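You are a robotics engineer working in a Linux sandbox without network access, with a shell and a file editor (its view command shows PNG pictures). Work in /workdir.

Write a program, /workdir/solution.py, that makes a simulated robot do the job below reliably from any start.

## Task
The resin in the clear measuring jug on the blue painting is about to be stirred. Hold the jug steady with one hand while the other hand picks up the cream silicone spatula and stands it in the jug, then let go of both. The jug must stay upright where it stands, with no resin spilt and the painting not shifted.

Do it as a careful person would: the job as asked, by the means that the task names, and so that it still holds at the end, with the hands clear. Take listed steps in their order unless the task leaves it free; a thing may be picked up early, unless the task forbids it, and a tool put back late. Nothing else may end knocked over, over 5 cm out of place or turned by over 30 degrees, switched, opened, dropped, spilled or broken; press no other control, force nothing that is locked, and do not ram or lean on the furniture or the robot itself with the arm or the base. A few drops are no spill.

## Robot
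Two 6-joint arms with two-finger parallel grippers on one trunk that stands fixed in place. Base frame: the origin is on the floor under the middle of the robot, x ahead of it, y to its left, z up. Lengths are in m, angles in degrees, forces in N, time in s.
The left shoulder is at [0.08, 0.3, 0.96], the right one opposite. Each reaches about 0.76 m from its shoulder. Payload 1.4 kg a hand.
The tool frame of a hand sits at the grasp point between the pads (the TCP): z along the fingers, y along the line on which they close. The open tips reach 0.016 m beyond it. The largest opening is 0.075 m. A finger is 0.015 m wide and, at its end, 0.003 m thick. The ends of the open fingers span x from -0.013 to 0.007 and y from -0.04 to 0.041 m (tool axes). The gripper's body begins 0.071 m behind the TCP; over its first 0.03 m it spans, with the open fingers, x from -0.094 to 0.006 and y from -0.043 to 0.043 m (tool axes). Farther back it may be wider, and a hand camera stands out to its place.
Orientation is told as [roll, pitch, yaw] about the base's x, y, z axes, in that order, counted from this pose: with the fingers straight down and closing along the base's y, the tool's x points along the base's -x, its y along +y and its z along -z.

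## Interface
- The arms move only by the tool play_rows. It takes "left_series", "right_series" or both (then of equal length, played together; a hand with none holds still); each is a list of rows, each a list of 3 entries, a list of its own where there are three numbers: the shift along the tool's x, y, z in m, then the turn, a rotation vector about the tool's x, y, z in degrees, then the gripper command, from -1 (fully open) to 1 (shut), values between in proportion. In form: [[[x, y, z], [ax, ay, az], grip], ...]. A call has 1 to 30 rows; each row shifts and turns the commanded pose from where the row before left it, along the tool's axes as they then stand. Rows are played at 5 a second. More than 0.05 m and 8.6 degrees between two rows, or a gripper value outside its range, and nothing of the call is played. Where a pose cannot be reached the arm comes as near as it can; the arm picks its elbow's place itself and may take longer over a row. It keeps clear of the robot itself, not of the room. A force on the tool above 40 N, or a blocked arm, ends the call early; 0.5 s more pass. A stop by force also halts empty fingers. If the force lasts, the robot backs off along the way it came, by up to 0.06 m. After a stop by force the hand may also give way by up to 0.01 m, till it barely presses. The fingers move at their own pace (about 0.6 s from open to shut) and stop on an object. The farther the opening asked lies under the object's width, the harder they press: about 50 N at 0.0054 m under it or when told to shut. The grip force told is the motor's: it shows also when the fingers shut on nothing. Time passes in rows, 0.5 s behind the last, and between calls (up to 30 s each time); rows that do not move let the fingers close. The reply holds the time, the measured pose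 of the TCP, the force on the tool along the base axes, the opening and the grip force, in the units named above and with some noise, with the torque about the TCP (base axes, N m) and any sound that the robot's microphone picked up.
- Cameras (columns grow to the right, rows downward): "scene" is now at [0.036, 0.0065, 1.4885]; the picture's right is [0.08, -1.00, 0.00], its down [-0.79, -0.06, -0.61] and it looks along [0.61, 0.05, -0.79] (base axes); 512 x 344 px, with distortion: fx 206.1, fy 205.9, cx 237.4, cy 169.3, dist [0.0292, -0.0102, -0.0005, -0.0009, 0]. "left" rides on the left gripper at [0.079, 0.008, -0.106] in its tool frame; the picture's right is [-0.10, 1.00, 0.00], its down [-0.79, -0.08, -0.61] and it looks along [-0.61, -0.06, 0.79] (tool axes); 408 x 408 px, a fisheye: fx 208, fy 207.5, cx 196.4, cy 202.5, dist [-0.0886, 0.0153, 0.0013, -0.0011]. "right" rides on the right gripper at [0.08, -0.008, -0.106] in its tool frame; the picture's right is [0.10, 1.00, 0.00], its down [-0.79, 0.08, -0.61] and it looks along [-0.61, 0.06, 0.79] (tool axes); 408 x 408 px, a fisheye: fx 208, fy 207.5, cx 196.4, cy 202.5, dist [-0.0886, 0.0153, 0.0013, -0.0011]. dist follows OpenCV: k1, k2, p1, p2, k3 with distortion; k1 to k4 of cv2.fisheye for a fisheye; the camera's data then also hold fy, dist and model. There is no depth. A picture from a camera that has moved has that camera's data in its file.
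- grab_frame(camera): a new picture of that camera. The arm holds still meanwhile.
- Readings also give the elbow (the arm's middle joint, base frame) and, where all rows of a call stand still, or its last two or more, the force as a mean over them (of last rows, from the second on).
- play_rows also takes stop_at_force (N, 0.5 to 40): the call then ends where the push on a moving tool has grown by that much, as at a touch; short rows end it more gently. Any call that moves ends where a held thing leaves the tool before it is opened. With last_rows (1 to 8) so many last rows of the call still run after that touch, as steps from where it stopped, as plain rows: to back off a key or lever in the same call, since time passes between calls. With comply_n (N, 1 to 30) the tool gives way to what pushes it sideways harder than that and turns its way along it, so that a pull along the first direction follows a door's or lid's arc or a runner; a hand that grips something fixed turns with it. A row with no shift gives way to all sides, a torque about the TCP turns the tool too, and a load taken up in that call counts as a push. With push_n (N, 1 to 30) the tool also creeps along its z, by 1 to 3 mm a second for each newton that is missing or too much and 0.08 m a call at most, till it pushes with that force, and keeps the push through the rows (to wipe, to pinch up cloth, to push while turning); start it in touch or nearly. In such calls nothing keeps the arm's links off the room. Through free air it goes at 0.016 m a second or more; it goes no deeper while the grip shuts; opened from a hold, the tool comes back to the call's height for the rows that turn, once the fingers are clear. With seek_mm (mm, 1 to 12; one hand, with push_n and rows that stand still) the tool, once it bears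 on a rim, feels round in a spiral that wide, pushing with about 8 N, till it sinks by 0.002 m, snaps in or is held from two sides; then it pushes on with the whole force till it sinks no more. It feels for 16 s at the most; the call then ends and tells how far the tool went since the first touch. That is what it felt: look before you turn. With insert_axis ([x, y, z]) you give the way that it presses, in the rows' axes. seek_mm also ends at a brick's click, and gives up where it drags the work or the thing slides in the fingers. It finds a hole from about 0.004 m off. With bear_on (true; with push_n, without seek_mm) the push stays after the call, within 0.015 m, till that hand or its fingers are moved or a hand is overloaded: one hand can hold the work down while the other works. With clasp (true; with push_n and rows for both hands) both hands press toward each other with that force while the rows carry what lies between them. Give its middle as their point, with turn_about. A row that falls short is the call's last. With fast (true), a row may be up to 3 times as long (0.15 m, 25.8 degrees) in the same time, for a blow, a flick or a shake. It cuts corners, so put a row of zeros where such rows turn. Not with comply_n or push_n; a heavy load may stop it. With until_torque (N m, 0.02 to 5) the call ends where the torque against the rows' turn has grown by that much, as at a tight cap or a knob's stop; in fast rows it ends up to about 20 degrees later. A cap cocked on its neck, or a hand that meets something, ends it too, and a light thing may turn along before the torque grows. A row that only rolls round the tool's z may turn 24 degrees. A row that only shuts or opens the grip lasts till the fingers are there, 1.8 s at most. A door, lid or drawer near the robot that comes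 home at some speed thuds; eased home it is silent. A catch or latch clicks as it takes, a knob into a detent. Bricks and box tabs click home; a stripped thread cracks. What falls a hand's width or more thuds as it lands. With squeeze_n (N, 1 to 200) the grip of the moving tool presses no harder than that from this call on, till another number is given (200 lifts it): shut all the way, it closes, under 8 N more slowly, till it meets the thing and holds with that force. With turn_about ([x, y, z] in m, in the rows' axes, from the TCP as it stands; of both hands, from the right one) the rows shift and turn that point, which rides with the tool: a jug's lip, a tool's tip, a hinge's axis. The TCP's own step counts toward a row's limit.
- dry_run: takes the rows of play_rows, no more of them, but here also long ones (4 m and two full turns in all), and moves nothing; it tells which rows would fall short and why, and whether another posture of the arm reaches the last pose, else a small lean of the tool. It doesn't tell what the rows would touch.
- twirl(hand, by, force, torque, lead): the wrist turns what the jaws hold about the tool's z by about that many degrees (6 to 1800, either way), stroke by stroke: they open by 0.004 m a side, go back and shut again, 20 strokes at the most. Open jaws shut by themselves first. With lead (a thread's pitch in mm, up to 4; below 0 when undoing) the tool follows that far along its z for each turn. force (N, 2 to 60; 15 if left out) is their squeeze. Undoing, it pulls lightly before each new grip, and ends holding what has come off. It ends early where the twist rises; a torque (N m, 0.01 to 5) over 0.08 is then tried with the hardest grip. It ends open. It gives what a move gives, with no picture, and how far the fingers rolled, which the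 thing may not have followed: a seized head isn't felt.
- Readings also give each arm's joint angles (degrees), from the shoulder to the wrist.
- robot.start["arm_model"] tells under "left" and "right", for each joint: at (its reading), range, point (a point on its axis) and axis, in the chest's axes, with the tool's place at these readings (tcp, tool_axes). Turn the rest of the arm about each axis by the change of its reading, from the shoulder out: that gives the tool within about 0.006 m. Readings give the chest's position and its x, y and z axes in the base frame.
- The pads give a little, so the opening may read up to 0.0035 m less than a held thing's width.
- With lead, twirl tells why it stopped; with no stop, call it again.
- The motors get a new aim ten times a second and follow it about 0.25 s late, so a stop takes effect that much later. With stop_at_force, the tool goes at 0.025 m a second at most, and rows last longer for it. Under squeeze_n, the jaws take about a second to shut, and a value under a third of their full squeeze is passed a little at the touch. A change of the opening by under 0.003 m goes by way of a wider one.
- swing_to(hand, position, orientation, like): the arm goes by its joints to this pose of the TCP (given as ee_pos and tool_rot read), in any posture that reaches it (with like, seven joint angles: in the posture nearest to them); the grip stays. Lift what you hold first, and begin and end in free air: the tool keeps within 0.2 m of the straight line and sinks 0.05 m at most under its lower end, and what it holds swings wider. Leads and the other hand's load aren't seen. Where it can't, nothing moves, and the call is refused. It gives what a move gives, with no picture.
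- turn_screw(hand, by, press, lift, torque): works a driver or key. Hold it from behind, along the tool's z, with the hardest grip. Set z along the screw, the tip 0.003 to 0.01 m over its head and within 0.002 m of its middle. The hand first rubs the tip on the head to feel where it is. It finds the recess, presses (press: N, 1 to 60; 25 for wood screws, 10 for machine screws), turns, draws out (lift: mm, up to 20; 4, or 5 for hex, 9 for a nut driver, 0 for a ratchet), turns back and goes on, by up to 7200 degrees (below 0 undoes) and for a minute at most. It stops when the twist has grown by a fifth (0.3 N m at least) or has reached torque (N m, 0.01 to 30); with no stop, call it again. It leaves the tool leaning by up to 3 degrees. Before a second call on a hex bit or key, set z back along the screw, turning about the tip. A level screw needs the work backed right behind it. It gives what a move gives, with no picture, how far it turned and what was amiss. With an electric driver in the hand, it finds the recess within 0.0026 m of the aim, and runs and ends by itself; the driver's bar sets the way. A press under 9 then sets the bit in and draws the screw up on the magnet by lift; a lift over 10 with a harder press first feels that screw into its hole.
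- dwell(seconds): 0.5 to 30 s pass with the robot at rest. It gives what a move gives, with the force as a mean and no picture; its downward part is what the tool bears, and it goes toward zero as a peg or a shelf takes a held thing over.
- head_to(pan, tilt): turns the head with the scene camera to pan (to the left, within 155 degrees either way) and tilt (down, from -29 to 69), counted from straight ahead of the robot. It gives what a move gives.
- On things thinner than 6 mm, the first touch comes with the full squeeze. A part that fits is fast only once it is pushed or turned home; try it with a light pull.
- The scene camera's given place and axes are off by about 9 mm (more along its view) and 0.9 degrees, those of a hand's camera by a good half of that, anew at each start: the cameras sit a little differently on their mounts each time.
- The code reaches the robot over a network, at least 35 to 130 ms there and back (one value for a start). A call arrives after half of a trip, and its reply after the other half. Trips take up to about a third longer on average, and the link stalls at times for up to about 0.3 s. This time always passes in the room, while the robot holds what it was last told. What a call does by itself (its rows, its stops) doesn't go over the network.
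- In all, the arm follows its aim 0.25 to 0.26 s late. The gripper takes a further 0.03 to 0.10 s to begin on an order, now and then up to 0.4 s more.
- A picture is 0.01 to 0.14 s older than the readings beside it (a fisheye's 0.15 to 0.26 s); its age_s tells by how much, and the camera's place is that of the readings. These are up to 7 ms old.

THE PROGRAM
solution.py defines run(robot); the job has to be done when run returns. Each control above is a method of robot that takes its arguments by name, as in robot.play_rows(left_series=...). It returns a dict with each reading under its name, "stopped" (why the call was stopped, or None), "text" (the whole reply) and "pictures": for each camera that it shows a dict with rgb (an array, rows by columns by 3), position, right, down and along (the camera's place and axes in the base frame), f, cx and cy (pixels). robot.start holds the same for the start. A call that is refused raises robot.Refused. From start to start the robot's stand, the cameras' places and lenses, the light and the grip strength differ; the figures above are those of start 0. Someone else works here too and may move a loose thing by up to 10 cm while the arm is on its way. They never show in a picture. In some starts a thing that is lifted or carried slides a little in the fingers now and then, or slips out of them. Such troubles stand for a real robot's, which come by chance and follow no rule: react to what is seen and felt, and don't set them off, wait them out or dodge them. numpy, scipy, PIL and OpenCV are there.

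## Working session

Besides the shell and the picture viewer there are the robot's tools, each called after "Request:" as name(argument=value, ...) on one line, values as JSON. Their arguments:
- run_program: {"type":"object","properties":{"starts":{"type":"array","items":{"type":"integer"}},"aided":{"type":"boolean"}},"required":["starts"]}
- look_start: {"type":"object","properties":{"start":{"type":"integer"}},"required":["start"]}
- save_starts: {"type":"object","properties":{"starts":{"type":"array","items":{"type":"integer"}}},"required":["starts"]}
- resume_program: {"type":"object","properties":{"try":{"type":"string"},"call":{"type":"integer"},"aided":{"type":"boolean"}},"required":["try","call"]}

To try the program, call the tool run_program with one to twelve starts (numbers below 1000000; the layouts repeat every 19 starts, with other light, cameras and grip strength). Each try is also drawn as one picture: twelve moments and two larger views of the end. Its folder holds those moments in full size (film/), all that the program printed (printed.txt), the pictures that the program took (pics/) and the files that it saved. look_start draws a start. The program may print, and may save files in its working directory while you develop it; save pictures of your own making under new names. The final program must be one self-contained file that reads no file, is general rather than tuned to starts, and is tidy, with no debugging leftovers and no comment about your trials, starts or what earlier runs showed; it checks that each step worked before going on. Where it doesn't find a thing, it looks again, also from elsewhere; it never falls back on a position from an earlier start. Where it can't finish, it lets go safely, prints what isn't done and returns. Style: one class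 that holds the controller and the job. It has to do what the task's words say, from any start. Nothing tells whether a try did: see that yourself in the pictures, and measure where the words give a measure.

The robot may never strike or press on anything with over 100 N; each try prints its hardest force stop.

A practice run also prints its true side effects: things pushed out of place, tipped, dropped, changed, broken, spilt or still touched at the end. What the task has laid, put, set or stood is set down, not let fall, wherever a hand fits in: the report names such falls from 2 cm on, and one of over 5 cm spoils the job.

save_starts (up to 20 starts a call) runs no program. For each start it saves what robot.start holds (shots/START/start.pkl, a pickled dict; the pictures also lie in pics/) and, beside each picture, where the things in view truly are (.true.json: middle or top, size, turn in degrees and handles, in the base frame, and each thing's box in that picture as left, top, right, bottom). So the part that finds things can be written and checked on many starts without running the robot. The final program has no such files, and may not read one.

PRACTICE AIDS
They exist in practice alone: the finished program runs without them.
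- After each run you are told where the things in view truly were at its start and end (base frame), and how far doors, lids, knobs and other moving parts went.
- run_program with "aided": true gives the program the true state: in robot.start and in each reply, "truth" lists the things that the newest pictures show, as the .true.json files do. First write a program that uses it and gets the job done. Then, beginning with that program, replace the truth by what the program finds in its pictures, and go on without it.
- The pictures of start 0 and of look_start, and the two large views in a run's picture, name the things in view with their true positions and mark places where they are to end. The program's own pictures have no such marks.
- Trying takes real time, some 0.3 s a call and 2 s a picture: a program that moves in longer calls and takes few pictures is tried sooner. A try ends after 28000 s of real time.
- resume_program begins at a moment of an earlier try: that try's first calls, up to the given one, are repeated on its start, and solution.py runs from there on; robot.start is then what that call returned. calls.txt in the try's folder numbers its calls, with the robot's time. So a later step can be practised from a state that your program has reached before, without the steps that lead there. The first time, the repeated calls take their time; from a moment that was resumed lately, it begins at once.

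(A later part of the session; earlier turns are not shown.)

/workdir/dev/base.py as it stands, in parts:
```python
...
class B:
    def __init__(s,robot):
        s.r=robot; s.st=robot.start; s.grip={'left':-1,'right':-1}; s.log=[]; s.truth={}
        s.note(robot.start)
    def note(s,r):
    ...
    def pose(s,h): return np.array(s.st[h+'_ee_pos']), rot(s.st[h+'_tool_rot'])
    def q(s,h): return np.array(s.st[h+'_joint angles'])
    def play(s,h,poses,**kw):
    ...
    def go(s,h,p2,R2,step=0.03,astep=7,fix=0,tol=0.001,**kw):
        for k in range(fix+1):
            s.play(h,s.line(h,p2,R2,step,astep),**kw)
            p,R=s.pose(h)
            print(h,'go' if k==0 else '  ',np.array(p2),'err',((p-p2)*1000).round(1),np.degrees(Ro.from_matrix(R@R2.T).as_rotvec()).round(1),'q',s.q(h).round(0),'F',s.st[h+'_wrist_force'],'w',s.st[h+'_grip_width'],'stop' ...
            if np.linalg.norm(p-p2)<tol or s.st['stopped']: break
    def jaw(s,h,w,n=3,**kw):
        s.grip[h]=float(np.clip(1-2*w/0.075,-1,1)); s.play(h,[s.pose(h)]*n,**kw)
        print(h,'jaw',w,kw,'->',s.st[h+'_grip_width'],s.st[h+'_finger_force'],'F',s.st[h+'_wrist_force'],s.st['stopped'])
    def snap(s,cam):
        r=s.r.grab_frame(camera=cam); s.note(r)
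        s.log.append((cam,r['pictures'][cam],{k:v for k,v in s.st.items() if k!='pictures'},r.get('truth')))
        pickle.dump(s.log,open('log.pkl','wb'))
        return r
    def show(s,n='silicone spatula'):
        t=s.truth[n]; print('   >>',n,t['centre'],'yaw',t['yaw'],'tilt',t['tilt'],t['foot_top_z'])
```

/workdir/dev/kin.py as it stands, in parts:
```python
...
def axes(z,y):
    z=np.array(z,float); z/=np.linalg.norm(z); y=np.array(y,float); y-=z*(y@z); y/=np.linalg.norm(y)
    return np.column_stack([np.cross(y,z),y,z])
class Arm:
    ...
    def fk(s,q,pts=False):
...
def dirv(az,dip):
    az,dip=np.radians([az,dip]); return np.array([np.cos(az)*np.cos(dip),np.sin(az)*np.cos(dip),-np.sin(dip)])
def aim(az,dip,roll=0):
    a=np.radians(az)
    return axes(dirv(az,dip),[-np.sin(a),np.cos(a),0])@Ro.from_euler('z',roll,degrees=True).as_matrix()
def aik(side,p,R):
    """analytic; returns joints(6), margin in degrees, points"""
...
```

View /workdir/dev/b.png

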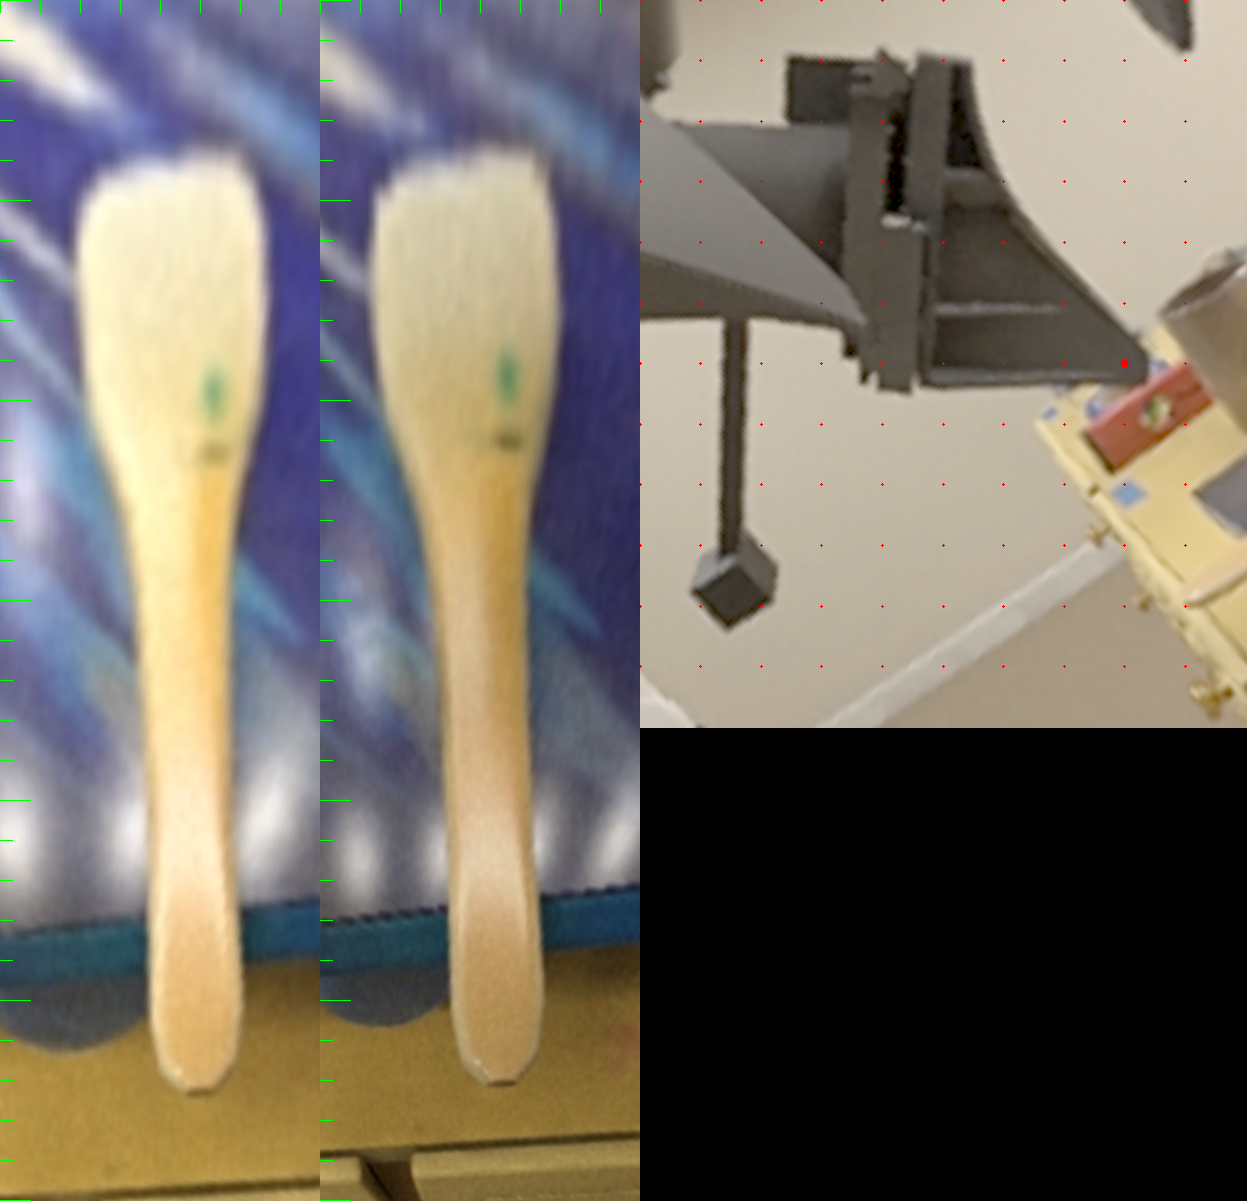

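Request:
run_program(starts=[0,1,2,5], aided=true)

```text
start 0: the program ran to its end; ended at 67 s after 53 calls; force stops 0; side effects: spatula is still touched; picture: runs/004_start0/film.png
truly, at the start (base frame, m): measuring jug middle [0.591, -0.059, 1.009], turned -89.0 degrees; silicone spatula middle [0.518, 0.2, 0.942], turned -90.0 degrees; jug top [0.591, -0.076, 0.942], turned -89.0 degrees; stand cup middle [0.499, -0.273, 0.89], turned -70.0 degrees; stand cup middle [0.502, 0.239, 0.89], turned -50.0 degrees; notched spreader middle [0.521, -0.446, 0.861], turned -98.0 degrees; stoneware spatula pot middle [0.58, 0.52, 0.923], turned -90.0 degrees; second drawer middle [0.59, 0.432, 0.72], slid to 0.0 (shut 0.0, open 0.36); mixing cup middle [0.5, -0.6, 0.906], turned -90.0 degrees; fourth drawer middle [0.588, -0.45, 0.719], slid to 0.0 (shut 0.0, open 0.36); pour painting middle [0.602, 0.004, 0.929], turned -88.0 degrees; third drawer middle [0.588, 0.012, 0.719], slid to 0.0 (shut 0.0, open 0.36)
truly, at the end (base frame, m): measuring jug middle [0.591, -0.059, 1.009], turned -89.0 degrees; silicone spatula middle [0.598, 0.195, 1.245], turned -89.0 degrees; jug top [0.591, -0.076, 0.942], turned -89.0 degrees; pour painting middle [0.602, 0.004, 0.929], turned -88.0 degrees; stand cup middle [0.499, -0.273, 0.89], turned -70.0 degrees; mixing cup middle [0.755, -0.377, 0.906], turned -90.0 degrees; notched spreader middle [0.521, -0.446, 0.861], turned -98.0 degrees; stoneware spatula pot middle [0.58, 0.52, 0.923], turned -90.0 degrees; third drawer middle [0.588, 0.012, 0.719], slid to 0.0 (shut 0.0, open 0.36); mixing cup middle [0.72, -0.5, 0.906], turned -90.0 degrees
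truly, parts that move: second drawer slides from 0 (shut) to 360 (open) mm: 0 at the start, 0 to 0 on the way, 0 at the end; fourth drawer slides from 0 (shut) to 360 (open) mm: 0 at the start, 0 to 0 on the way, 0 at the end; third drawer slides from 0 (shut) to 360 (open) mm: 0 at the start, 0 to 0 on the way, 0 at the end
 100 [1.074, 1.127]
left go [0.524 0.2   1.195] err [-4.2  0.4 12.4] [-0.3 -1.5 -0.1] q [ 19.  -8.   0. 106. -10. 109.  -0.] F [1.4, -1.9, 2.1] w 0.0229 stop None t 29.4
   >> silicone spatula [0.585, 0.196, 1.275] yaw -89.0 tilt 132 [1.188, 1.361]
left jaw 0 {'squeeze_n': 6} -> 0.0229 8.5 F [-0.4, -0.7, 0.0] None
   >> silicone spatula [0.585, 0.196, 1.275] yaw -89.0 tilt 132 [1.188, 1.361]
left jaw 0 {'squeeze_n': 4} -> 0.0229 5.8 F [-2.2, -0.7, -1.0] None
   >> silicone spatula [0.586, 0.196, 1.274] yaw -89.0 tilt 132 [1.188, 1.36]
left jaw 0 {'squeeze_n': 3} -> 0.0229 5.6 F [-1.9, -0.4, -1.0] None
   >> silicone spatula [0.586, 0.196, 1.274] yaw -89.0 tilt 132 [1.188, 1.36]
left jaw 0 {'squeeze_n': 15} -> 0.0229 14.2 F [-1.4, -0.7, -0.4] None
left go [0.524 0.2   1.195] err [ 2.4 -1.3  4.9] [-0.4  1.8  0.3] q [ 18.   8.   0. 129. -87. 105. -12.] F [0.0, -0.7, 1.1] w 0.0229 stop None t 36.8
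   >> silicone spatula [0.54, 0.196, 1.295] yaw -87.0 tilt 168 [1.175, 1.416]
   >> silicone spatula [0.54, 0.196, 1.295] yaw -87.0 tilt 168 [1.174, 1.415]
left go [0.524 0.2   1.195] err [ 1.6  1.8 -9.7] [ 1.3  0.9 -0.3] q [ 18.  -7.   0. 108. -10. 108.  -1.] F [-1.7, 0.6, -4.9] w 0.0229 stop None t 44.5
   >> silicone spatula [0.595, 0.196, 1.248] yaw -89.0 tilt 129 [1.166, 1.331]
left jaw 0 {'squeeze_n': 30} -> 0.0226 28.5 F [-0.2, -0.6, -3.1] None
left go [0.524 0.2   1.195] err [-1.8  0.3 10.7] [-1.4  1.1  0.2] q [ 18.   7.   0. 129. -87. 105. -11.] F [-2.6, 0.0, 2.1] w 0.0226 stop None t 47.7
   >> silicone spatula [0.535, 0.199, 1.302] yaw -87.0 tilt 169 [1.181, 1.422]
   >> silicone spatula [0.535, 0.199, 1.301] yaw -87.0 tilt 169 [1.181, 1.422]
left go [0.524 0.2   1.195] err [ 0.3  1.3 -8.6] [ 1.2  0.6 -0.1] q [ 18.  -7.   0. 108. -11. 108.  -1.] F [-4.4, 0.3, -4.9] w 0.0226 stop None t 55.5
   >> silicone spatula [0.593, 0.195, 1.25] yaw -89.0 tilt 130 [1.167, 1.333]
left jaw 0 {'squeeze_n': 200} -> 0.0224 49.2 F [-0.7, 0.3, -1.6] None
left go [0.524 0.2   1.195] err [ 0.5 -1.1  9.5] [-0.8  1.1 -0.1] q [ 18.   8.   0. 129. -87. 105. -11.] F [-2.8, 0.8, 2.4] w 0.0224 stop None t 58.6
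   >> silicone spatula [0.537, 0.197, 1.3] yaw -87.0 tilt 169 [1.18, 1.421]
   >> silicone spatula [0.537, 0.197, 1.3] yaw -87.0 tilt 169 [1.179, 1.421]
left go [0.524 0.2   1.195] err [ 0.9  0.7 -9.9] [0.9 0.8 0.1] q [ 18.  -7.   0. 108. -10. 109.  -1.] F [0.6, -0.7, -1.4] w 0.0224 stop None t 66.4
   >> silicone spatula [0.598, 0.195, 1.245] yaw -89.0 tilt 127 [1.167, 1.323]

start 1: the program ran to its end; ended at 63 s after 53 calls; force stops 0; side effects: spatula is still touched; picture: runs/004_start1/film.png
truly, at the start (base frame, m): measuring jug middle [0.641, -0.109, 1.009], turned -89.0 degrees; silicone spatula middle [0.568, 0.15, 0.942], turned -90.0 degrees; jug top [0.641, -0.126, 0.942], turned -89.0 degrees; stand cup middle [0.549, -0.323, 0.89], turned -70.0 degrees; notched spreader middle [0.571, -0.496, 0.861], turned -98.0 degrees; stand cup middle [0.552, 0.189, 0.89], turned -50.0 degrees; fourth drawer middle [0.638, -0.5, 0.719], slid to 0.0 (shut 0.0, open 0.36); pour painting middle [0.652, -0.046, 0.929], turned -88.0 degrees; stoneware spatula pot middle [0.63, 0.47, 0.923], turned -90.0 degrees; second drawer middle [0.64, 0.382, 0.72], slid to 0.0 (shut 0.0, open 0.36); mixing cup middle [0.55, -0.65, 0.906], turned -90.0 degrees; third drawer middle [0.638, -0.038, 0.719], slid to 0.0 (shut 0.0, open 0.36); mixing cup middle [0.805, -0.427, 0.906], turned -90.0 degrees
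truly, at the end (base frame, m): measuring jug middle [0.641, -0.109, 1.009], turned -90.0 degrees; silicone spatula middle [0.651, 0.148, 1.233], turned -94.0 degrees; jug top [0.641, -0.126, 0.942], turned -90.0 degrees; pour painting middle [0.652, -0.046, 0.929], turned -88.0 degrees; stand cup middle [0.552, 0.189, 0.89], turned -50.0 degrees; stand cup middle [0.549, -0.323, 0.89], turned -70.0 degrees; mixing cup middle [0.805, -0.427, 0.906], turned -90.0 degrees; stoneware spatula pot middle [0.63, 0.47, 0.923], turned -90.0 degrees; notched spreader middle [0.571, -0.496, 0.861], turned -98.0 degrees
truly, parts that move: fourth drawer slides from 0 (shut) to 360 (open) mm: 0 at the start, 0 to 0 on the way, 0 at the end; second drawer slides from 0 (shut) to 360 (open) mm: 0 at the start, 0 to 0 on the way, 0 at the end; third drawer slides from 0 (shut) to 360 (open) mm: 0 at the start, 0 to 0 on the way, 0 at the end
66, 1.151]
left go [0.574 0.15  1.195] err [-6.3 -1.8  5.2] [ 0.1 -0.4  0. ] q [ 24.   6.   0.  93. -10. 114.  -0.] F [-3.0, 1.7, -0.8] w 0.023 stop None t 28.3
   >> silicone spatula [0.639, 0.146, 1.254] yaw -93.0 tilt 135 [1.164, 1.345]
left jaw 0 {'squeeze_n': 6} -> 0.023 10.0 F [-2.9, 2.3, -1.6] None
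   >> silicone spatula [0.639, 0.146, 1.254] yaw -93.0 tilt 135 [1.164, 1.345]
left jaw 0 {'squeeze_n': 4} -> 0.023 6.4 F [-2.9, 0.7, -1.6] None
   >> silicone spatula [0.642, 0.146, 1.252] yaw -94.0 tilt 133 [1.165, 1.338]
left jaw 0 {'squeeze_n': 3} -> 0.023 6.0 F [-2.8, 0.9, -1.2] None
   >> silicone spatula [0.642, 0.146, 1.252] yaw -94.0 tilt 132 [1.166, 1.337]
left jaw 0 {'squeeze_n': 15} -> 0.0227 14.8 F [-2.2, 1.0, -1.5] None
left go [0.574 0.15  1.195] err [ 3.6 -0.2  3.2] [-0.3  0.2  0.2] q [ 23.  22.   0. 112. -86. 108. -15.] F [-4.1, 1.2, 1.7] w 0.0227 stop None t 35.0
   >> silicone spatula [0.602, 0.141, 1.276] yaw -93.0 tilt 172 [1.153, 1.399]
   >> silicone spatula [0.602, 0.142, 1.276] yaw -93.0 tilt 172 [1.154, 1.399]
left go [0.574 0.15  1.195] err [  1.9  -0.6 -13. ] [ 0.9  0.  -0.1] q [ 23.   8.   0.  95. -13. 113.  -1.] F [-0.8, 0.4, -4.4] w 0.0227 stop None t 42.4
   >> silicone spatula [0.651, 0.147, 1.231] yaw -94.0 tilt 132 [1.146, 1.317]
left jaw 0 {'squeeze_n': 30} -> 0.0224 31.0 F [0.6, 0.2, -3.6] None
left go [0.574 0.15  1.195] err [-2.4 -0.7 11. ] [-1.  -0.2 -0.2] q [ 23.  21.   0. 113. -86. 108. -15.] F [-4.6, 0.8, 1.1] w 0.0224 stop None t 45.4
   >> silicone spatula [0.596, 0.141, 1.283] yaw -93.0 tilt 172 [1.161, 1.406]
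   >> silicone spatula [0.596, 0.142, 1.284] yaw -93.0 tilt 172 [1.161, 1.406]
left go [0.574 0.15  1.195] err [ 2.   0.6 -7.8] [0.7 0.1 0.2] q [ 23.   8.   0.  94. -11. 113.  -1.] F [-1.8, 0.7, -3.5] w 0.0224 stop None t 52.8
   >> silicone spatula [0.651, 0.148, 1.237] yaw -94.0 tilt 132 [1.152, 1.322]
left jaw 0 {'squeeze_n': 200} -> 0.0221 51.7 F [-3.1, 1.1, -3.5] None
left go [0.574 0.15  1.195] err [-1.9 -0.6  8.3] [-0.6  0.1 -0.3] q [ 23.  21.   0. 113. -86. 108. -14.] F [-4.6, 1.4, -1.3] w 0.0221 stop None t 55.7
   >> silicone spatula [0.596, 0.141, 1.281] yaw -94.0 tilt 172 [1.158, 1.403]
   >> silicone spatula [0.596, 0.142, 1.281] yaw -94.0 tilt 172 [1.158, 1.404]
left go [0.574 0.15  1.195] err [  1.4   0.2 -10.9] [ 1.  -0.   0.1] q [ 23.   7.   0.  95. -12. 114.  -1.] F [0.5, 0.5, -5.0] w 0.0218 stop None t 63.1
   >> silicone spatula [0.651, 0.148, 1.233] yaw -94.0 tilt 132 [1.148, 1.318]

start 2: the program ran to its end; ended at 64 s after 54 calls; force stops 0; side effects: spatula is still touched; picture: runs/004_start2/film.png
truly, at the start (base frame, m): measuring jug middle [0.591, -0.109, 1.009], turned -89.0 degrees; silicone spatula middle [0.518, 0.15, 0.942], turned -90.0 degrees; jug top [0.591, -0.126, 0.942], turned -89.0 degrees; stand cup middle [0.499, -0.323, 0.89], turned -70.0 degrees; stand cup middle [0.502, 0.189, 0.89], turned -50.0 degrees; notched spreader middle [0.521, -0.496, 0.861], turned -98.0 degrees; stoneware spatula pot middle [0.58, 0.47, 0.923], turned -90.0 degrees; second drawer middle [0.59, 0.382, 0.72], slid to 0.0 (shut 0.0, open 0.36); fourth drawer middle [0.588, -0.5, 0.719], slid to 0.0 (shut 0.0, open 0.36); pour painting middle [0.602, -0.046, 0.929], turned -88.0 degrees; mixing cup middle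 [0.5, -0.65, 0.906], turned -90.0 degrees; third drawer middle [0.588, -0.038, 0.719], slid to 0.0 (shut 0.0, open 0.36); spirit level middle [0.65, 0.575, 0.886], turned 2.0 degrees
truly, at the end (base frame, m): measuring jug middle [0.591, -0.109, 1.009], turned -90.0 degrees; silicone spatula middle [0.597, 0.148, 1.24], turned -90.0 degrees; jug top [0.591, -0.126, 0.942], turned -90.0 degrees; pour painting middle [0.602, -0.046, 0.929], turned -88.0 degrees; stand cup middle [0.499, -0.323, 0.89], turned -70.0 degrees; mixing cup middle [0.755, -0.427, 0.906], turned -90.0 degrees; notched spreader middle [0.521, -0.496, 0.861], turned -98.0 degrees; stoneware spatula pot middle [0.58, 0.47, 0.923], turned -90.0 degrees
truly, parts that move: second drawer slides from 0 (shut) to 360 (open) mm: 0 at the start, 0 to 0 on the way, 0 at the end; fourth drawer slides from 0 (shut) to 360 (open) mm: 0 at the start, 0 to 0 on the way, 0 at the end; third drawer slides from 0 (shut) to 360 (open) mm: 0 at the start, 0 to 0 on the way, 0 at the end
.066, 1.15]
left go [0.524 0.15  1.195] err [-4.4  0.7 14.4] [-0.6 -1.4  0.3] q [ 27.  -4.   0. 102. -10. 117.  -0.] F [0.0, 0.2, 1.4] w 0.0229 stop None t 28.7
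   >> silicone spatula [0.581, 0.15, 1.278] yaw -90.0 tilt 137 [1.186, 1.371]
left jaw 0 {'squeeze_n': 6} -> 0.023 6.8 F [-0.8, -0.4, 0.6] None
   >> silicone spatula [0.581, 0.151, 1.278] yaw -90.0 tilt 137 [1.185, 1.371]
left jaw 0 {'squeeze_n': 4} -> 0.023 6.0 F [0.0, 0.3, 1.1] None
   >> silicone spatula [0.581, 0.151, 1.278] yaw -90.0 tilt 137 [1.185, 1.371]
left jaw 0 {'squeeze_n': 3} -> 0.023 6.3 F [-0.6, 0.1, 0.0] None
   >> silicone spatula [0.581, 0.151, 1.278] yaw -90.0 tilt 137 [1.185, 1.371]
left jaw 0 {'squeeze_n': 15} -> 0.0228 16.1 F [-1.1, -0.3, -0.3] None
left go [0.524 0.15  1.195] err [ 3.  -0.9  5.7] [-0.4  2.2 -0.1] q [ 26.  12.   0. 124. -87. 111. -16.] F [0.0, 0.3, 3.1] w 0.0228 stop None t 35.4
   >> silicone spatula [0.535, 0.149, 1.295] yaw -91.0 tilt 173 [1.172, 1.417]
   >> silicone spatula [0.536, 0.15, 1.294] yaw -91.0 tilt 173 [1.172, 1.417]
left go [0.524 0.15  1.195] err [  1.8  -1.2 -12.7] [ 0.9  0.7 -0.3] q [ 27.  -2.   0. 105. -12. 116.  -1.] F [-2.7, 1.9, -4.5] w 0.0228 stop None t 42.8
   >> silicone spatula [0.593, 0.148, 1.244] yaw -90.0 tilt 132 [1.159, 1.328]
left jaw 0 {'squeeze_n': 30} -> 0.0226 27.8 F [-1.4, -0.1, -2.5] None
left go [0.524 0.15  1.195] err [-2.   0.5 12.7] [-1.2  1.7  0.1] q [ 26.  10.   0. 124. -86. 111. -16.] F [0.0, -0.2, 1.1] w 0.0226 stop None t 45.8
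   >> silicone spatula [0.534, 0.153, 1.3] yaw -91.0 tilt 170 [1.178, 1.422]
   >> silicone spatula [0.535, 0.153, 1.299] yaw -91.0 tilt 170 [1.177, 1.422]
left go [0.524 0.15  1.195] err [  1.2  -0.1 -10.8] [ 1.6  0.3 -0.1] q [ 27.  -2.   0. 105. -12. 117.  -1.] F [-1.0, 0.0, -4.6] w 0.0226 stop None t 53.3
   >> silicone spatula [0.594, 0.149, 1.242] yaw -90.0 tilt 130 [1.161, 1.323]
left jaw 0 {'squeeze_n': 200} -> 0.0223 56.4 F [0.2, 0.2, -1.8] None
left go [0.524 0.15  1.195] err [-0.3 -0.2 10. ] [-1.2  1.8 -0.1] q [ 26.  11.   0. 124. -87. 111. -16.] F [-1.6, -0.2, 2.1] w 0.0223 stop None t 56.4
   >> silicone spatula [0.546, 0.152, 1.296] yaw -91.0 tilt 165 [1.175, 1.416]
   >> silicone spatula [0.546, 0.152, 1.295] yaw -91.0 tilt 165 [1.175, 1.415]
left go [0.524 0.15  1.195] err [  0.1  -1.9 -10.7] [ 1.3  0.5 -0.3] q [ 27.  -2.   0. 105. -12. 117.  -1.] F [-3.5, 2.2, -5.1] w 0.0223 stop None t 63.8
   >> silicone spatula [0.597, 0.148, 1.239] yaw -90.0 tilt 127 [1.163, 1.316]

start 5: the program ran to its end; ended at 65 s after 54 calls; force stops 0; side effects: spatula is still touched; picture: runs/004_start5/film.png
truly, at the start (base frame, m): measuring jug middle [0.591, -0.109, 1.009], turned -89.0 degrees; silicone spatula middle [0.518, 0.15, 0.942], turned -90.0 degrees; jug top [0.591, -0.126, 0.942], turned -89.0 degrees; stand cup middle [0.499, -0.323, 0.89], turned -70.0 degrees; stand cup middle [0.502, 0.189, 0.89], turned -50.0 degrees; notched spreader middle [0.521, -0.496, 0.861], turned -98.0 degrees; stoneware spatula pot middle [0.58, 0.47, 0.923], turned -90.0 degrees; second drawer middle [0.59, 0.382, 0.72], slid to 0.0 (shut 0.0, open 0.36); fourth drawer middle [0.588, -0.5, 0.719], slid to 0.0 (shut 0.0, open 0.36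); pour painting middle [0.602, -0.046, 0.929], turned -88.0 degrees; mixing cup middle [0.5, -0.65, 0.906], turned -90.0 degrees; third drawer middle [0.588, -0.038, 0.719], slid to 0.0 (shut 0.0, open 0.36); spirit level middle [0.65, 0.575, 0.886], turned 2.0 degrees
truly, at the end (base frame, m): measuring jug middle [0.591, -0.109, 1.009], turned -90.0 degrees; silicone spatula middle [0.586, 0.146, 1.259], turned -90.0 degrees; jug top [0.591, -0.126, 0.942], turned -90.0 degrees; pour painting middle [0.602, -0.046, 0.929], turned -88.0 degrees; stand cup middle [0.499, -0.323, 0.89], turned -70.0 degrees; mixing cup middle [0.755, -0.427, 0.906], turned -90.0 degrees; notched spreader middle [0.521, -0.496, 0.861], turned -98.0 degrees; third drawer middle [0.588, -0.038, 0.719], slid to 0.0 (shut 0.0, open 0.36); stoneware spatula pot middle [0.58, 0.47, 0.923], turned -90.0 degrees; mixing cup middle [0.72, -0.55, 0.906], turned -90.0 degrees; stir stick middle [0.957, -0.347, 0.937], turned -98.0 degrees
truly, parts that move: second drawer slides from 0 (shut) to 360 (open) mm: 0 at the start, 0 to 0 on the way, 0 at the end; fourth drawer slides from 0 (shut) to 360 (open) mm: 0 at the start, 0 to 0 on the way, 0 at the end; third drawer slides from 0 (shut) to 360 (open) mm: 0 at the start, 0 to 0 on the way, 0 at the end
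1.159]
left go [0.524 0.15  1.195] err [-5.8  3.8 14.9] [-0.3 -1.4  0.3] q [ 27.  -4.   0. 102. -10. 117.  -0.] F [-1.6, 1.3, 0.7] w 0.0229 stop None t 29.4
   >> silicone spatula [0.572, 0.153, 1.294] yaw -89.0 tilt 141 [1.196, 1.392]
left jaw 0 {'squeeze_n': 6} -> 0.0229 6.4 F [-2.6, 0.8, -0.4] None
   >> silicone spatula [0.572, 0.155, 1.297] yaw -89.0 tilt 142 [1.198, 1.395]
left jaw 0 {'squeeze_n': 4} -> 0.0229 6.3 F [-2.3, 1.0, -1.0] None
   >> silicone spatula [0.572, 0.155, 1.296] yaw -89.0 tilt 142 [1.198, 1.395]
left jaw 0 {'squeeze_n': 3} -> 0.0229 6.2 F [-2.4, 0.5, 0.0] None
   >> silicone spatula [0.572, 0.155, 1.296] yaw -89.0 tilt 142 [1.198, 1.395]
left jaw 0 {'squeeze_n': 15} -> 0.0229 14.3 F [-2.5, 1.1, -2.2] None
left go [0.524 0.15  1.195] err [ 1.9 -1.2  6.3] [-0.5  2.1  0. ] q [ 26.  12.   0. 124. -87. 111. -17.] F [-0.9, -0.7, 2.2] w 0.0229 stop None t 36.2
   >> silicone spatula [0.518, 0.152, 1.308] yaw -89.0 tilt 177 [1.185, 1.43]
   >> silicone spatula [0.518, 0.152, 1.307] yaw -89.0 tilt 177 [1.185, 1.43]
left go [0.524 0.15  1.195] err [  1.9   0.3 -12.8] [ 1.4  0.9 -0.1] q [ 27.  -2.   0. 104. -11. 116.  -1.] F [2.1, -1.1, -0.3] w 0.0229 stop None t 43.9
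   >> silicone spatula [0.583, 0.147, 1.263] yaw -90.0 tilt 139 [1.168, 1.358]
left jaw 0 {'squeeze_n': 30} -> 0.0226 30.0 F [-0.3, 0.4, -1.9] None
left go [0.524 0.15  1.195] err [-1.   1.1 14. ] [-1.3  1.3  0. ] q [ 26.  11.   0. 124. -87. 111. -16.] F [-1.3, -0.3, 3.0] w 0.0226 stop None t 46.9
   >> silicone spatula [0.52, 0.156, 1.314] yaw -89.0 tilt 174 [1.192, 1.437]
   >> silicone spatula [0.521, 0.156, 1.314] yaw -89.0 tilt 174 [1.191, 1.436]
left go [0.524 0.15  1.195] err [  1.2  -0.3 -12.6] [ 1.1  0.7 -0.2] q [ 27.  -2.   0. 105. -12. 116.  -1.] F [-1.7, 0.8, -3.9] w 0.0226 stop None t 54.4
   >> silicone spatula [0.587, 0.147, 1.258] yaw -90.0 tilt 135 [1.168, 1.348]
left jaw 0 {'squeeze_n': 200} -> 0.0223 52.6 F [-1.8, 1.3, -2.7] None
left go [0.524 0.15  1.195] err [-1.   0.5 12.8] [-1.2  1.7  0.3] q [ 26.  11.   0. 124. -86. 111. -16.] F [-1.8, 0.9, 2.3] w 0.0223 stop None t 57.4
   >> silicone spatula [0.521, 0.155, 1.313] yaw -89.0 tilt 174 [1.19, 1.435]
   >> silicone spatula [0.522, 0.155, 1.312] yaw -89.0 tilt 174 [1.19, 1.435]
left go [0.524 0.15  1.195] err [  0.9  -0.7 -12. ] [ 1.3  0.5 -0.2] q [ 27.  -2.   0. 105. -12. 117.  -1.] F [-1.9, 0.6, -4.0] w 0.0223 stop None t 64.9
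   >> silicone spatula [0.586, 0.146, 1.259] yaw -90.0 tilt 136 [1.168, 1.35]
```

```bash
cd /workdir; cat > dev/t6.py <<'EOF'
import sys; sys.path.insert(0,'dev')
from kin import *
np.set_printoptions(precision=0,suppress=True,linewidth=170)
def G(az,th,ph):
    a,t,f=np.radians([az,th,ph]); b=np.array([np.cos(a),np.sin(a),0]); r=np.array([b[1],-b[0],0])
    m=r*np.sin(f)+np.array([0,0,-np.cos(f)])
    z=np.cos(t)*b+np.sin(t)*m; x=np.sin(t)*b-np.cos(t)*m
    return np.column_stack([x,np.cross(z,x),z])
for p in ([0.418,0.2,0.942],[0.418,0.15,0.942],[0.468,0.15,0.942],[0.42,0.08,0.942],[0.47,0.08,0.942]):
    print(p)
    for az in (-15,0,15,30):
        row=[]
        for th in (50,55,60,70,80,90):
            ms=[(aik('left',np.array(p),G(az,th,ph))[1],ph) for ph in range(50,91,2)]
            ok=[ph for m,ph in ms if m>4]; m,ph=max(ms)
            row.append('%d: %3.0f@%d [%s]'%(th,m,ph,'%d-%d'%(ok[0],ok[-1]) if ok else '     '))
        print('  az %3d'%az,' | '.join(row))
for p in ([0.418,0.2,0.942],[0.418,0.15,0.942],[0.468,0.15,0.942]):
  for th,ph in ((50,74),(55,78),(60,80),(65,82)): print(p,th,ph,aik('left',np.array(p),G(0,th,ph))[0])
EOF
python3 dev/t6.py
```

```text
[0.418, 0.2, 0.942]
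  az -15 50:  10@84 [82-86] | 55:   9@86 [86-88] | 60:   3@88 [     ] | 70:  -5@86 [     ] | 80:  -6@78 [     ] | 90: -11@70 [     ]
  az   0 50:  10@78 [74-82] | 55:  11@82 [78-84] | 60:  12@84 [80-86] | 70:   9@88 [86-88] | 80: -26@90 [     ] | 90:  -6@82 [     ]
  az  15 50:   8@68 [64-78] | 55:   8@72 [68-80] | 60:   9@74 [70-82] | 70:  12@82 [76-84] | 80:  14@86 [84-86] | 90:   3@88 [     ]
  az  30 50:  12@62 [50-78] | 55:  11@62 [50-80] | 60:  11@64 [50-80] | 70:  11@70 [60-82] | 80:  11@78 [70-84] | 90:  14@84 [78-86]
[0.418, 0.15, 0.942]
  az -15 50:  12@82 [78-84] | 55:  13@84 [82-86] | 60:  13@86 [84-88] | 70:  -0@90 [     ] | 80:  -6@84 [     ] | 90:  -9@76 [     ]
  az   0 50:  11@76 [70-80] | 55:  12@80 [72-82] | 60:  13@82 [76-84] | 70:  12@84 [82-86] | 80:   7@88 [88-88] | 90:  -6@88 [     ]
  az  15 50:  12@68 [58-80] | 55:  12@70 [60-80] | 60:  11@72 [64-82] | 70:  13@78 [70-84] | 80:  15@84 [78-86] | 90:  14@86 [84-88]
  az  30 50:  17@64 [50-80] | 55:  16@64 [50-80] | 60:  15@64 [50-80] | 70:  14@68 [50-82] | 80:  14@74 [58-84] | 90:  15@80 [70-84]
[0.468, 0.15, 0.942]
  az -15 50:  15@84 [78-88] | 55:  15@86 [82-88] | 60:  13@86 [84-88] | 70:   1@90 [     ] | 80: -10@84 [     ] | 90: -14@74 [     ]
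  az   0 50:  15@80 [72-84] | 55:  14@82 [74-86] | 60:  15@82 [76-86] | 70:  17@86 [82-88] | 80:   7@88 [88-90] | 90: -10@88 [     ]
  az  15 50:  16@76 [60-82] | 55:  17@78 [62-84] | 60:  16@78 [66-84] | 70:  17@82 [72-86] | 80:  16@84 [78-88] | 90:  14@86 [84-88]
  az  30 50:  20@74 [50-84] | 55:  20@76 [50-84] | 60:  20@76 [50-84] | 70:  19@78 [52-84] | 80:  18@80 [62-86] | 90:  17@84 [72-88]
[0.42, 0.08, 0.942]
  az -15 50:  14@80 [74-84] | 55:  15@82 [76-86] | 60:  15@84 [78-86] | 70:  14@86 [84-88] | 80:   2@90 [     ] | 90: -11@84 [     ]
  az   0 50:  15@76 [64-82] | 55:  16@78 [66-84] | 60:  16@80 [68-84] | 70:  15@82 [74-86] | 80:  16@86 [80-88] | 90:   8@88 [86-88]
  az  15 50:  19@74 [50-82] | 55:  18@74 [50-82] | 60:  18@76 [50-82] | 70:  18@78 [58-84] | 80:  17@82 [68-86] | 90:  18@84 [76-88]
  az  30 50:  24@74 [50-84] | 55:  23@72 [50-84] | 60:  22@72 [50-84] | 70:  20@72 [50-84] | 80:  19@74 [50-84] | 90:  20@80 [50-84]
[0.47, 0.08, 0.942]
  az -15 50:  16@82 [74-88] | 55:  17@84 [76-88] | 60:  17@86 [80-90] | 70:  13@88 [84-90] | 80:   1@90 [     ] | 90: -16@82 [     ]
  az   0 50:  16@78 [66-86] | 55:  17@80 [68-86] | 60:  18@82 [70-88] | 70:  18@84 [76-88] | 80:  17@86 [82-90] | 90:   7@88 [88-90]
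  az  15 50:  19@76 [52-86] | 55:  19@78 [54-86] | 60:  19@78 [56-86] | 70:  18@80 [62-88] | 80:  18@84 [70-88] | 90:  19@86 [78-90]
  az  30 50:  23@76 [50-88] | 55:  23@76 [50-88] | 60:  22@76 [50-86] | 70:  22@78 [50-86] | 80:  22@80 [50-86] | 90:  21@82 [56-88]
[0.418, 0.2, 0.942] 50 74 [   1.    5.  165.  -62.   44. -113.]
[0.418, 0.2, 0.942] 55 78 [  -2.    9.  163.  -64.   35. -111.]
[0.418, 0.2, 0.942] 60 80 [  -5.   11.  160.  -61.   27. -113.]
[0.418, 0.2, 0.942] 65 82 [  -7.   12.  157.  -57.   19. -115.]
[0.418, 0.15, 0.942] 50 74 [  14.    8.  163.  -67.   56. -109.]
[0.418, 0.15, 0.942] 55 78 [  10.   11.  162.  -70.   47. -106.]
[0.418, 0.15, 0.942] 60 80 [   7.   13.  160.  -69.   38. -106.]
[0.418, 0.15, 0.942] 65 82 [   4.   15.  158.  -69.   30. -106.]
[0.468, 0.15, 0.942] 50 74 [  12.   15.  152.  -62.   54. -110.]
[0.468, 0.15, 0.942] 55 78 [   8.   18.  151.  -65.   45. -107.]
[0.468, 0.15, 0.942] 60 80 [   6.   19.  149.  -64.   37. -107.]
[0.468, 0.15, 0.942] 65 82 [   4.   21.  146.  -63.   30. -106.]
```

```bash
cd /workdir; cat >> dev/base.py <<'EOF'
def G(az,th,ph):
    a,t,f=np.radians([az,th,ph]); b=np.array([np.cos(a),np.sin(a),0]); r=np.array([b[1],-b[0],0])
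    m=r*np.sin(f)+np.array([0,0,-np.cos(f)])
    z=np.cos(t)*b+np.sin(t)*m; x=np.sin(t)*b-np.cos(t)*m
    return np.column_stack([x,np.cross(z,x),z])
def swing(b,h,p,R,step=0.025,astep=6):
    q0=b.q(h); q,m=aik(h,np.array(p),R); A=b.arm[h]; q1=q0.copy(); q1[A.idx]=q
    P=[A.fk(q0+(q1-q0)*t) for t in np.linspace(0,1,41)]
    L=sum(max(np.linalg.norm(c[0]-a[0])/step,np.degrees(Ro.from_matrix(a[1].T@c[1]).magnitude())/astep) for a,c in zip(P,P[1:]))
    n=int(L*1.2)+1
    b.play(h,[A.fk(q0+(q1-q0)*k/n) for k in range(1,n+1)])
    pp,RR=b.pose(h); print(h,'swing',np.array(p),'margin %.0f'%m,'err',((pp-p)*1000).round(1),b.q(h).round(0),b.st['stopped'])
EOF
cat > solution.py <<'EOF'
import sys; sys.path.insert(0,'/workdir/dev')
from base import *
import io,contextlib
def run(robot):
    with open('detail.txt','w') as f, contextlib.redirect_stdout(f): b=job(robot)
def job(robot):
    b=B(robot)
    for h in ('left','right'):
        p,R=b.pose(h)
        b.go(h,p+[-0.02,0,0.12],R)
    swing(b,'left',[0.33,0.28,1.08],aim(0,50))
    swing(b,'right',[0.33,-0.30,1.10],aim(0,45))
    b.st=robot.head_to(pan=0,tilt=42)
    b.snap('scene'); b.show(); b.show('measuring jug')
    b.jaw('right',0.035)
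    for k,back in enumerate(((0.07,0.06),(0.03,0.035),(0.0,0.025))):
        j=np.array(b.truth['jug']['top'])
        a,d,sl=np.radians([-55,25,7]); r=np.array([np.cos(a),np.sin(a),0]); t=np.array([-r[1],r[0],0])
        dn=-np.cos(sl)*np.array([0,0,1.])-np.sin(sl)*r
        Rj=axes(t*np.cos(d)+dn*np.sin(d),-np.cross(t,dn)*np.sign(-np.cross(t,dn)[1]))
        pj=np.r_[j[:2],1.078]+0.0605*r+0.003*t
        swing(b,'right',pj-back[0]*t+[0,0,back[1]],Rj); b.snap('right'); b.snap('scene'); b.show('measuring jug')
    b.go('right',pj,Rj,step=0.01,fix=3); b.snap('right')
    b.jaw('right',0,squeeze_n=10); b.snap('right'); b.snap('scene'); b.show('measuring jug')
    for k in range(3):
        c=np.array(b.truth['silicone spatula']['centre']); az=b.truth['silicone spatula']['yaw']+90
        u=dirv(az,0); g=c-0.102*u; R=G(az,60,82)
        if k==0: swing(b,'left',g+[0.02,0,0.10],aim(az,60)); b.jaw('left',0.05)
        if k==1: swing(b,'left',g+[-0.06,0.06,0.06],R); b.go('left',g-0.06*R[:,2],R)
        if k==2: b.go('left',g-0.03*R[:,2],R,fix=1)
        b.snap('left'); b.snap('scene'); b.show()
    g=g+0.003*R[:,2]
    b.go('left',g,R,step=0.01,fix=2); b.snap('left')
    b.jaw('left',0,squeeze_n=30); b.snap('left'); b.show()
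    b.go('left',g+[0,0,0.04],R,step=0.015); b.snap('left'); b.show()
    j=np.array(b.truth['jug']['top']); haz=np.degrees(np.arctan2(j[1]-0.3,j[0]-0.06)); h=-dirv(haz,0)
    def hold(u,z,lean):
        R=aim(haz,30-lean); bb=R@[np.sin(np.radians(60)),0,0.5]
        return np.r_[j[:2],z]+u*h-0.222*bb,R
    swing(b,'left',g+[0,0,0.17],G(0,60,80)); b.snap('scene'); b.show()
    swing(b,'left',*hold(0.10,1.14,50)); b.snap('scene'); b.snap('right'); b.snap('left'); b.show()
    swing(b,'left',*hold(0.01,1.105,36)); b.snap('scene'); b.snap('right'); b.snap('left'); b.show()
    b.go('left',*hold(-0.003,1.04,28),step=0.015,fix=1); b.snap('scene'); b.snap('right'); b.show(); b.show('measuring jug')
    b.go('left',*hold(-0.010,0.97,22),step=0.015,fix=1); b.snap('scene'); b.snap('right'); b.show()
    b.go('left',*hold(-0.012,0.94,22),step=0.005,stop_at_force=5); b.snap('scene'); b.snap('right'); b.show(); b.show('measuring jug')
    b.jaw('left',0.03); b.snap('scene'); b.snap('right'); b.snap('left'); b.show()
    b.jaw('left',0.06); p,R=b.pose('left')
    b.go('left',p-0.10*R[:,2]+[0,0,0.02],R,step=0.02); b.snap('scene'); b.snap('left'); b.show()
    b.jaw('right',0.03); p,R=b.pose('right')
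    b.go('right',p+[0,0,0.04]-0.02*R[:,2],R,step=0.015)
    swing(b,'right',[0.42,-0.28,1.14],aim(25,35)); b.snap('right')
    swing(b,'left',[0.36,0.24,1.14],aim(-30,30)); b.snap('left'); b.snap('scene'); b.show(); b.show('measuring jug')
EOF
```

```text
(no output)
```

Request:
run_program(starts=[1], aided=true)

```text
start 1: the program crashed; ended at 3 s after 2 calls; force stops 0; side effects: none; picture: runs/005_start1/film.png
truly, at the start (base frame, m): measuring jug middle [0.641, -0.109, 1.009], turned -89.0 degrees; silicone spatula middle [0.568, 0.15, 0.942], turned -90.0 degrees; jug top [0.641, -0.126, 0.942], turned -89.0 degrees; stand cup middle [0.549, -0.323, 0.89], turned -70.0 degrees; notched spreader middle [0.571, -0.496, 0.861], turned -98.0 degrees; stand cup middle [0.552, 0.189, 0.89], turned -50.0 degrees; fourth drawer middle [0.638, -0.5, 0.719], slid to 0.0 (shut 0.0, open 0.36); pour painting middle [0.652, -0.046, 0.929], turned -88.0 degrees; stoneware spatula pot middle [0.63, 0.47, 0.923], turned -90.0 degrees; second drawer middle [0.64, 0.382, 0.72], slid to 0.0 (shut 0.0, open 0.36); mixing cup middle [0.55, -0.65, 0.906], turned -90.0 degrees; third drawer middle [0.638, -0.038, 0.719], slid to 0.0 (shut 0.0, open 0.36); mixing cup middle [0.805, -0.427, 0.906], turned -90.0 degrees
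truly, at the end (base frame, m): measuring jug middle [0.641, -0.109, 1.009], turned -89.0 degrees; silicone spatula middle [0.568, 0.15, 0.942], turned -90.0 degrees; jug top [0.641, -0.126, 0.942], turned -89.0 degrees; stand cup middle [0.549, -0.323, 0.89], turned -70.0 degrees; stand cup middle [0.552, 0.189, 0.89], turned -50.0 degrees; notched spreader middle [0.571, -0.496, 0.861], turned -98.0 degrees; pour painting middle [0.652, -0.046, 0.929], turned -88.0 degrees; stoneware spatula pot middle [0.63, 0.47, 0.923], turned -90.0 degrees; mixing cup middle [0.55, -0.65, 0.906], turned -90.0 degrees; fourth drawer middle [0.638, -0.5, 0.719], slid to 0.0 (shut 0.0, open 0.36)
truly, parts that move: fourth drawer slides from 0 (shut) to 360 (open) mm: 0 at the start, 0 to 0 on the way, 0 at the end; second drawer slides from 0 (shut) to 360 (open) mm: 0 at the start, 0 to 0 on the way, 0 at the end; third drawer slides from 0 (shut) to 360 (open) mm: 0 at the start, 0 to 0 on the way, 0 at the end
Traceback (most recent call last):
  File "solution.py", line 5, in run
    with open('detail.txt','w') as f, contextlib.redirect_stdout(f): b=job(robot)
                                                                       ~~~^^^^^^^
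  File "solution.py", line 11, in job
    swing(b,'left',[0.33,0.28,1.08],aim(0,50))
    ~~~~~^^^^^^^^^^^^^^^^^^^^^^^^^^^^^^^^^^^^^
  File "/workdir/dev/base.py", line 50, in swing
    q0=b.q(h); q,m=aik(h,np.array(p),R); A=b.arm[h]; q1=q0.copy(); q1[A.idx]=q
                                           ^^^^^
AttributeError: 'B' object has no attribute 'arm'
```

```bash
cd /workdir; sed -i "s/        s.note(robot.start)/        s.note(robot.start); s.arm={h:Arm(robot.start,h) for h in ('left','right')}/" dev/base.py
```

```text
(no output)
```

Request:
run_program(starts=[1], aided=true)

```text
start 1: the program crashed; ended at 16 s after 13 calls; force stops 0; side effects: none; picture: runs/006_start1/film.png
truly, at the start (base frame, m): measuring jug middle [0.641, -0.109, 1.009], turned -89.0 degrees; silicone spatula middle [0.568, 0.15, 0.942], turned -90.0 degrees; jug top [0.641, -0.126, 0.942], turned -89.0 degrees; stand cup middle [0.549, -0.323, 0.89], turned -70.0 degrees; notched spreader middle [0.571, -0.496, 0.861], turned -98.0 degrees; stand cup middle [0.552, 0.189, 0.89], turned -50.0 degrees; fourth drawer middle [0.638, -0.5, 0.719], slid to 0.0 (shut 0.0, open 0.36); pour painting middle [0.652, -0.046, 0.929], turned -88.0 degrees; stoneware spatula pot middle [0.63, 0.47, 0.923], turned -90.0 degrees; second drawer middle [0.64, 0.382, 0.72], slid to 0.0 (shut 0.0, open 0.36); mixing cup middle [0.55, -0.65, 0.906], turned -90.0 degrees; third drawer middle [0.638, -0.038, 0.719], slid to 0.0 (shut 0.0, open 0.36); mixing cup middle [0.805, -0.427, 0.906], turned -90.0 degrees
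truly, at the end (base frame, m): measuring jug middle [0.641, -0.109, 1.009], turned -89.0 degrees; silicone spatula middle [0.568, 0.15, 0.942], turned -90.0 degrees; jug top [0.641, -0.126, 0.942], turned -89.0 degrees; pour painting middle [0.652, -0.046, 0.929], turned -88.0 degrees; stand cup middle [0.549, -0.323, 0.89], turned -70.0 degrees; mixing cup middle [0.805, -0.427, 0.906], turned -90.0 degrees; stoneware spatula pot middle [0.63, 0.47, 0.923], turned -90.0 degrees; notched spreader middle [0.571, -0.496, 0.861], turned -98.0 degrees; stir stick middle [1.007, -0.347, 0.937], turned -98.0 degrees; third drawer middle [0.638, -0.038, 0.719], slid to 0.0 (shut 0.0, open 0.36); mixing cup middle [0.77, -0.55, 0.906], turned -90.0 degrees
truly, parts that move: fourth drawer slides from 0 (shut) to 360 (open) mm: 0 at the start, 0 to 0 on the way, 0 at the end; second drawer slides from 0 (shut) to 360 (open) mm: 0 at the start, 0 to 0 on the way, 0 at the end; third drawer slides from 0 (shut) to 360 (open) mm: 0 at the start, 0 to 0 on the way, 0 at the end
  r = _umath_linalg.det(a, signature=signature)
Traceback (most recent call last):
  File "solution.py", line 5, in run
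    with open('detail.txt','w') as f, contextlib.redirect_stdout(f): b=job(robot)
                                                                       ~~~^^^^^^^
  File "solution.py", line 22, in job
    swing(b,'right',pj-back[0]*t+[0,0,back[1]],Rj); b.snap('right'); b.snap('scene'); b.show('measuring jug')
    ~~~~~^^^^^^^^^^^^^^^^^^^^^^^^^^^^^^^^^^^^^^^^^
  File "/workdir/dev/base.py", line 52, in swing
    L=sum(max(np.linalg.norm(c[0]-a[0])/step,np.degrees(Ro.from_matrix(a[1].T@c[1]).magnitude())/astep) for a,c in zip(P,P[1:]))
  File "/workdir/dev/base.py", line 52, in <genexpr>
    L=sum(max(np.linalg.norm(c[0]-a[0])/step,np.degrees(Ro.from_matrix(a[1].T@c[1]).magnitude())/astep) for a,c in zip(P,P[1:]))
                                                        ~~~~~~~~~~~~~~^^^^^^^^^^^^^
  File "scipy/spatial/transform/_rotation.pyx", line 1159, in scipy.spatial.transform._rotation.Rotation.from_matrix
numpy.linalg.LinAlgError: SVD did not converge
```

```bash
cd /workdir; cat > dev/t7.py <<'EOF'
import sys; sys.path.insert(0,'dev')
from kin import *
for j in ([.591,-.126],[.591,-.076],[.641,-.126]):
  print(j)
  for az in (-50,-55,-60):
    row=[]
    for dip in (15,20,25,30,35):
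        a,d,sl=np.radians([az,dip,7]); r=np.array([np.cos(a),np.sin(a),0]); t=np.array([-r[1],r[0],0])
        dn=-np.cos(sl)*np.array([0,0,1.])-np.sin(sl)*r
        Rj=axes(t*np.cos(d)+dn*np.sin(d),-r*np.cos(sl)+[0,0,np.sin(sl)])
        pj=np.r_[j[:2],1.078]+0.0605*r+0.003*t
        row.append('%d: %3.0f %3.0f'%(dip,aik('right',pj,Rj)[1],aik('right',pj-0.03*t+[0,0,.03],Rj)[1]))
    print(az,' | '.join(row))
EOF
python3 dev/t7.py; sed -i 's/((0.07,0.06),(0.03,0.035),(0.0,0.025))/((0.12,0.08),(0.07,0.055),(0.03,0.025))/; s/np.radians(\[-55,25,7\])/np.radians([-56,22,7])/' solution.py
```

```text
[0.591, -0.126]
-50 15:  51  49 | 20:  47  48 | 25:  36  37 | 30:  22  22 | 35: -12 -12
-55 15:  56  54 | 20:  52  53 | 25:  43  44 | 30:  31  32 | 35:  13  14
-60 15:  62  61 | 20:  57  58 | 25:  48  49 | 30:  37  39 | 35:  23  25
[0.591, -0.076]
-50 15:  54  55 | 20:  45  47 | 25:  35  36 | 30:  20  22 | 35: -16 -13
-55 15:  59  61 | 20:  50  52 | 25:  41  43 | 30:  28  30 | 35:   7  12
-60 15:  62  65 | 20:  55  57 | 25:  46  48 | 30:  34  37 | 35:  19  22
[0.641, -0.126]
-50 15:  34  37 | 20:  20  23 | 25: -14 -11 | 30: -34 -31 | 35: -54 -52
-55 15:  41  44 | 20:  30  33 | 25:  12  17 | 30: -22 -18 | 35: -43 -39
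-60 15:  46  50 | 20:  36  40 | 25:  23  27 | 30: -11   5 | 35: -32 -28
```

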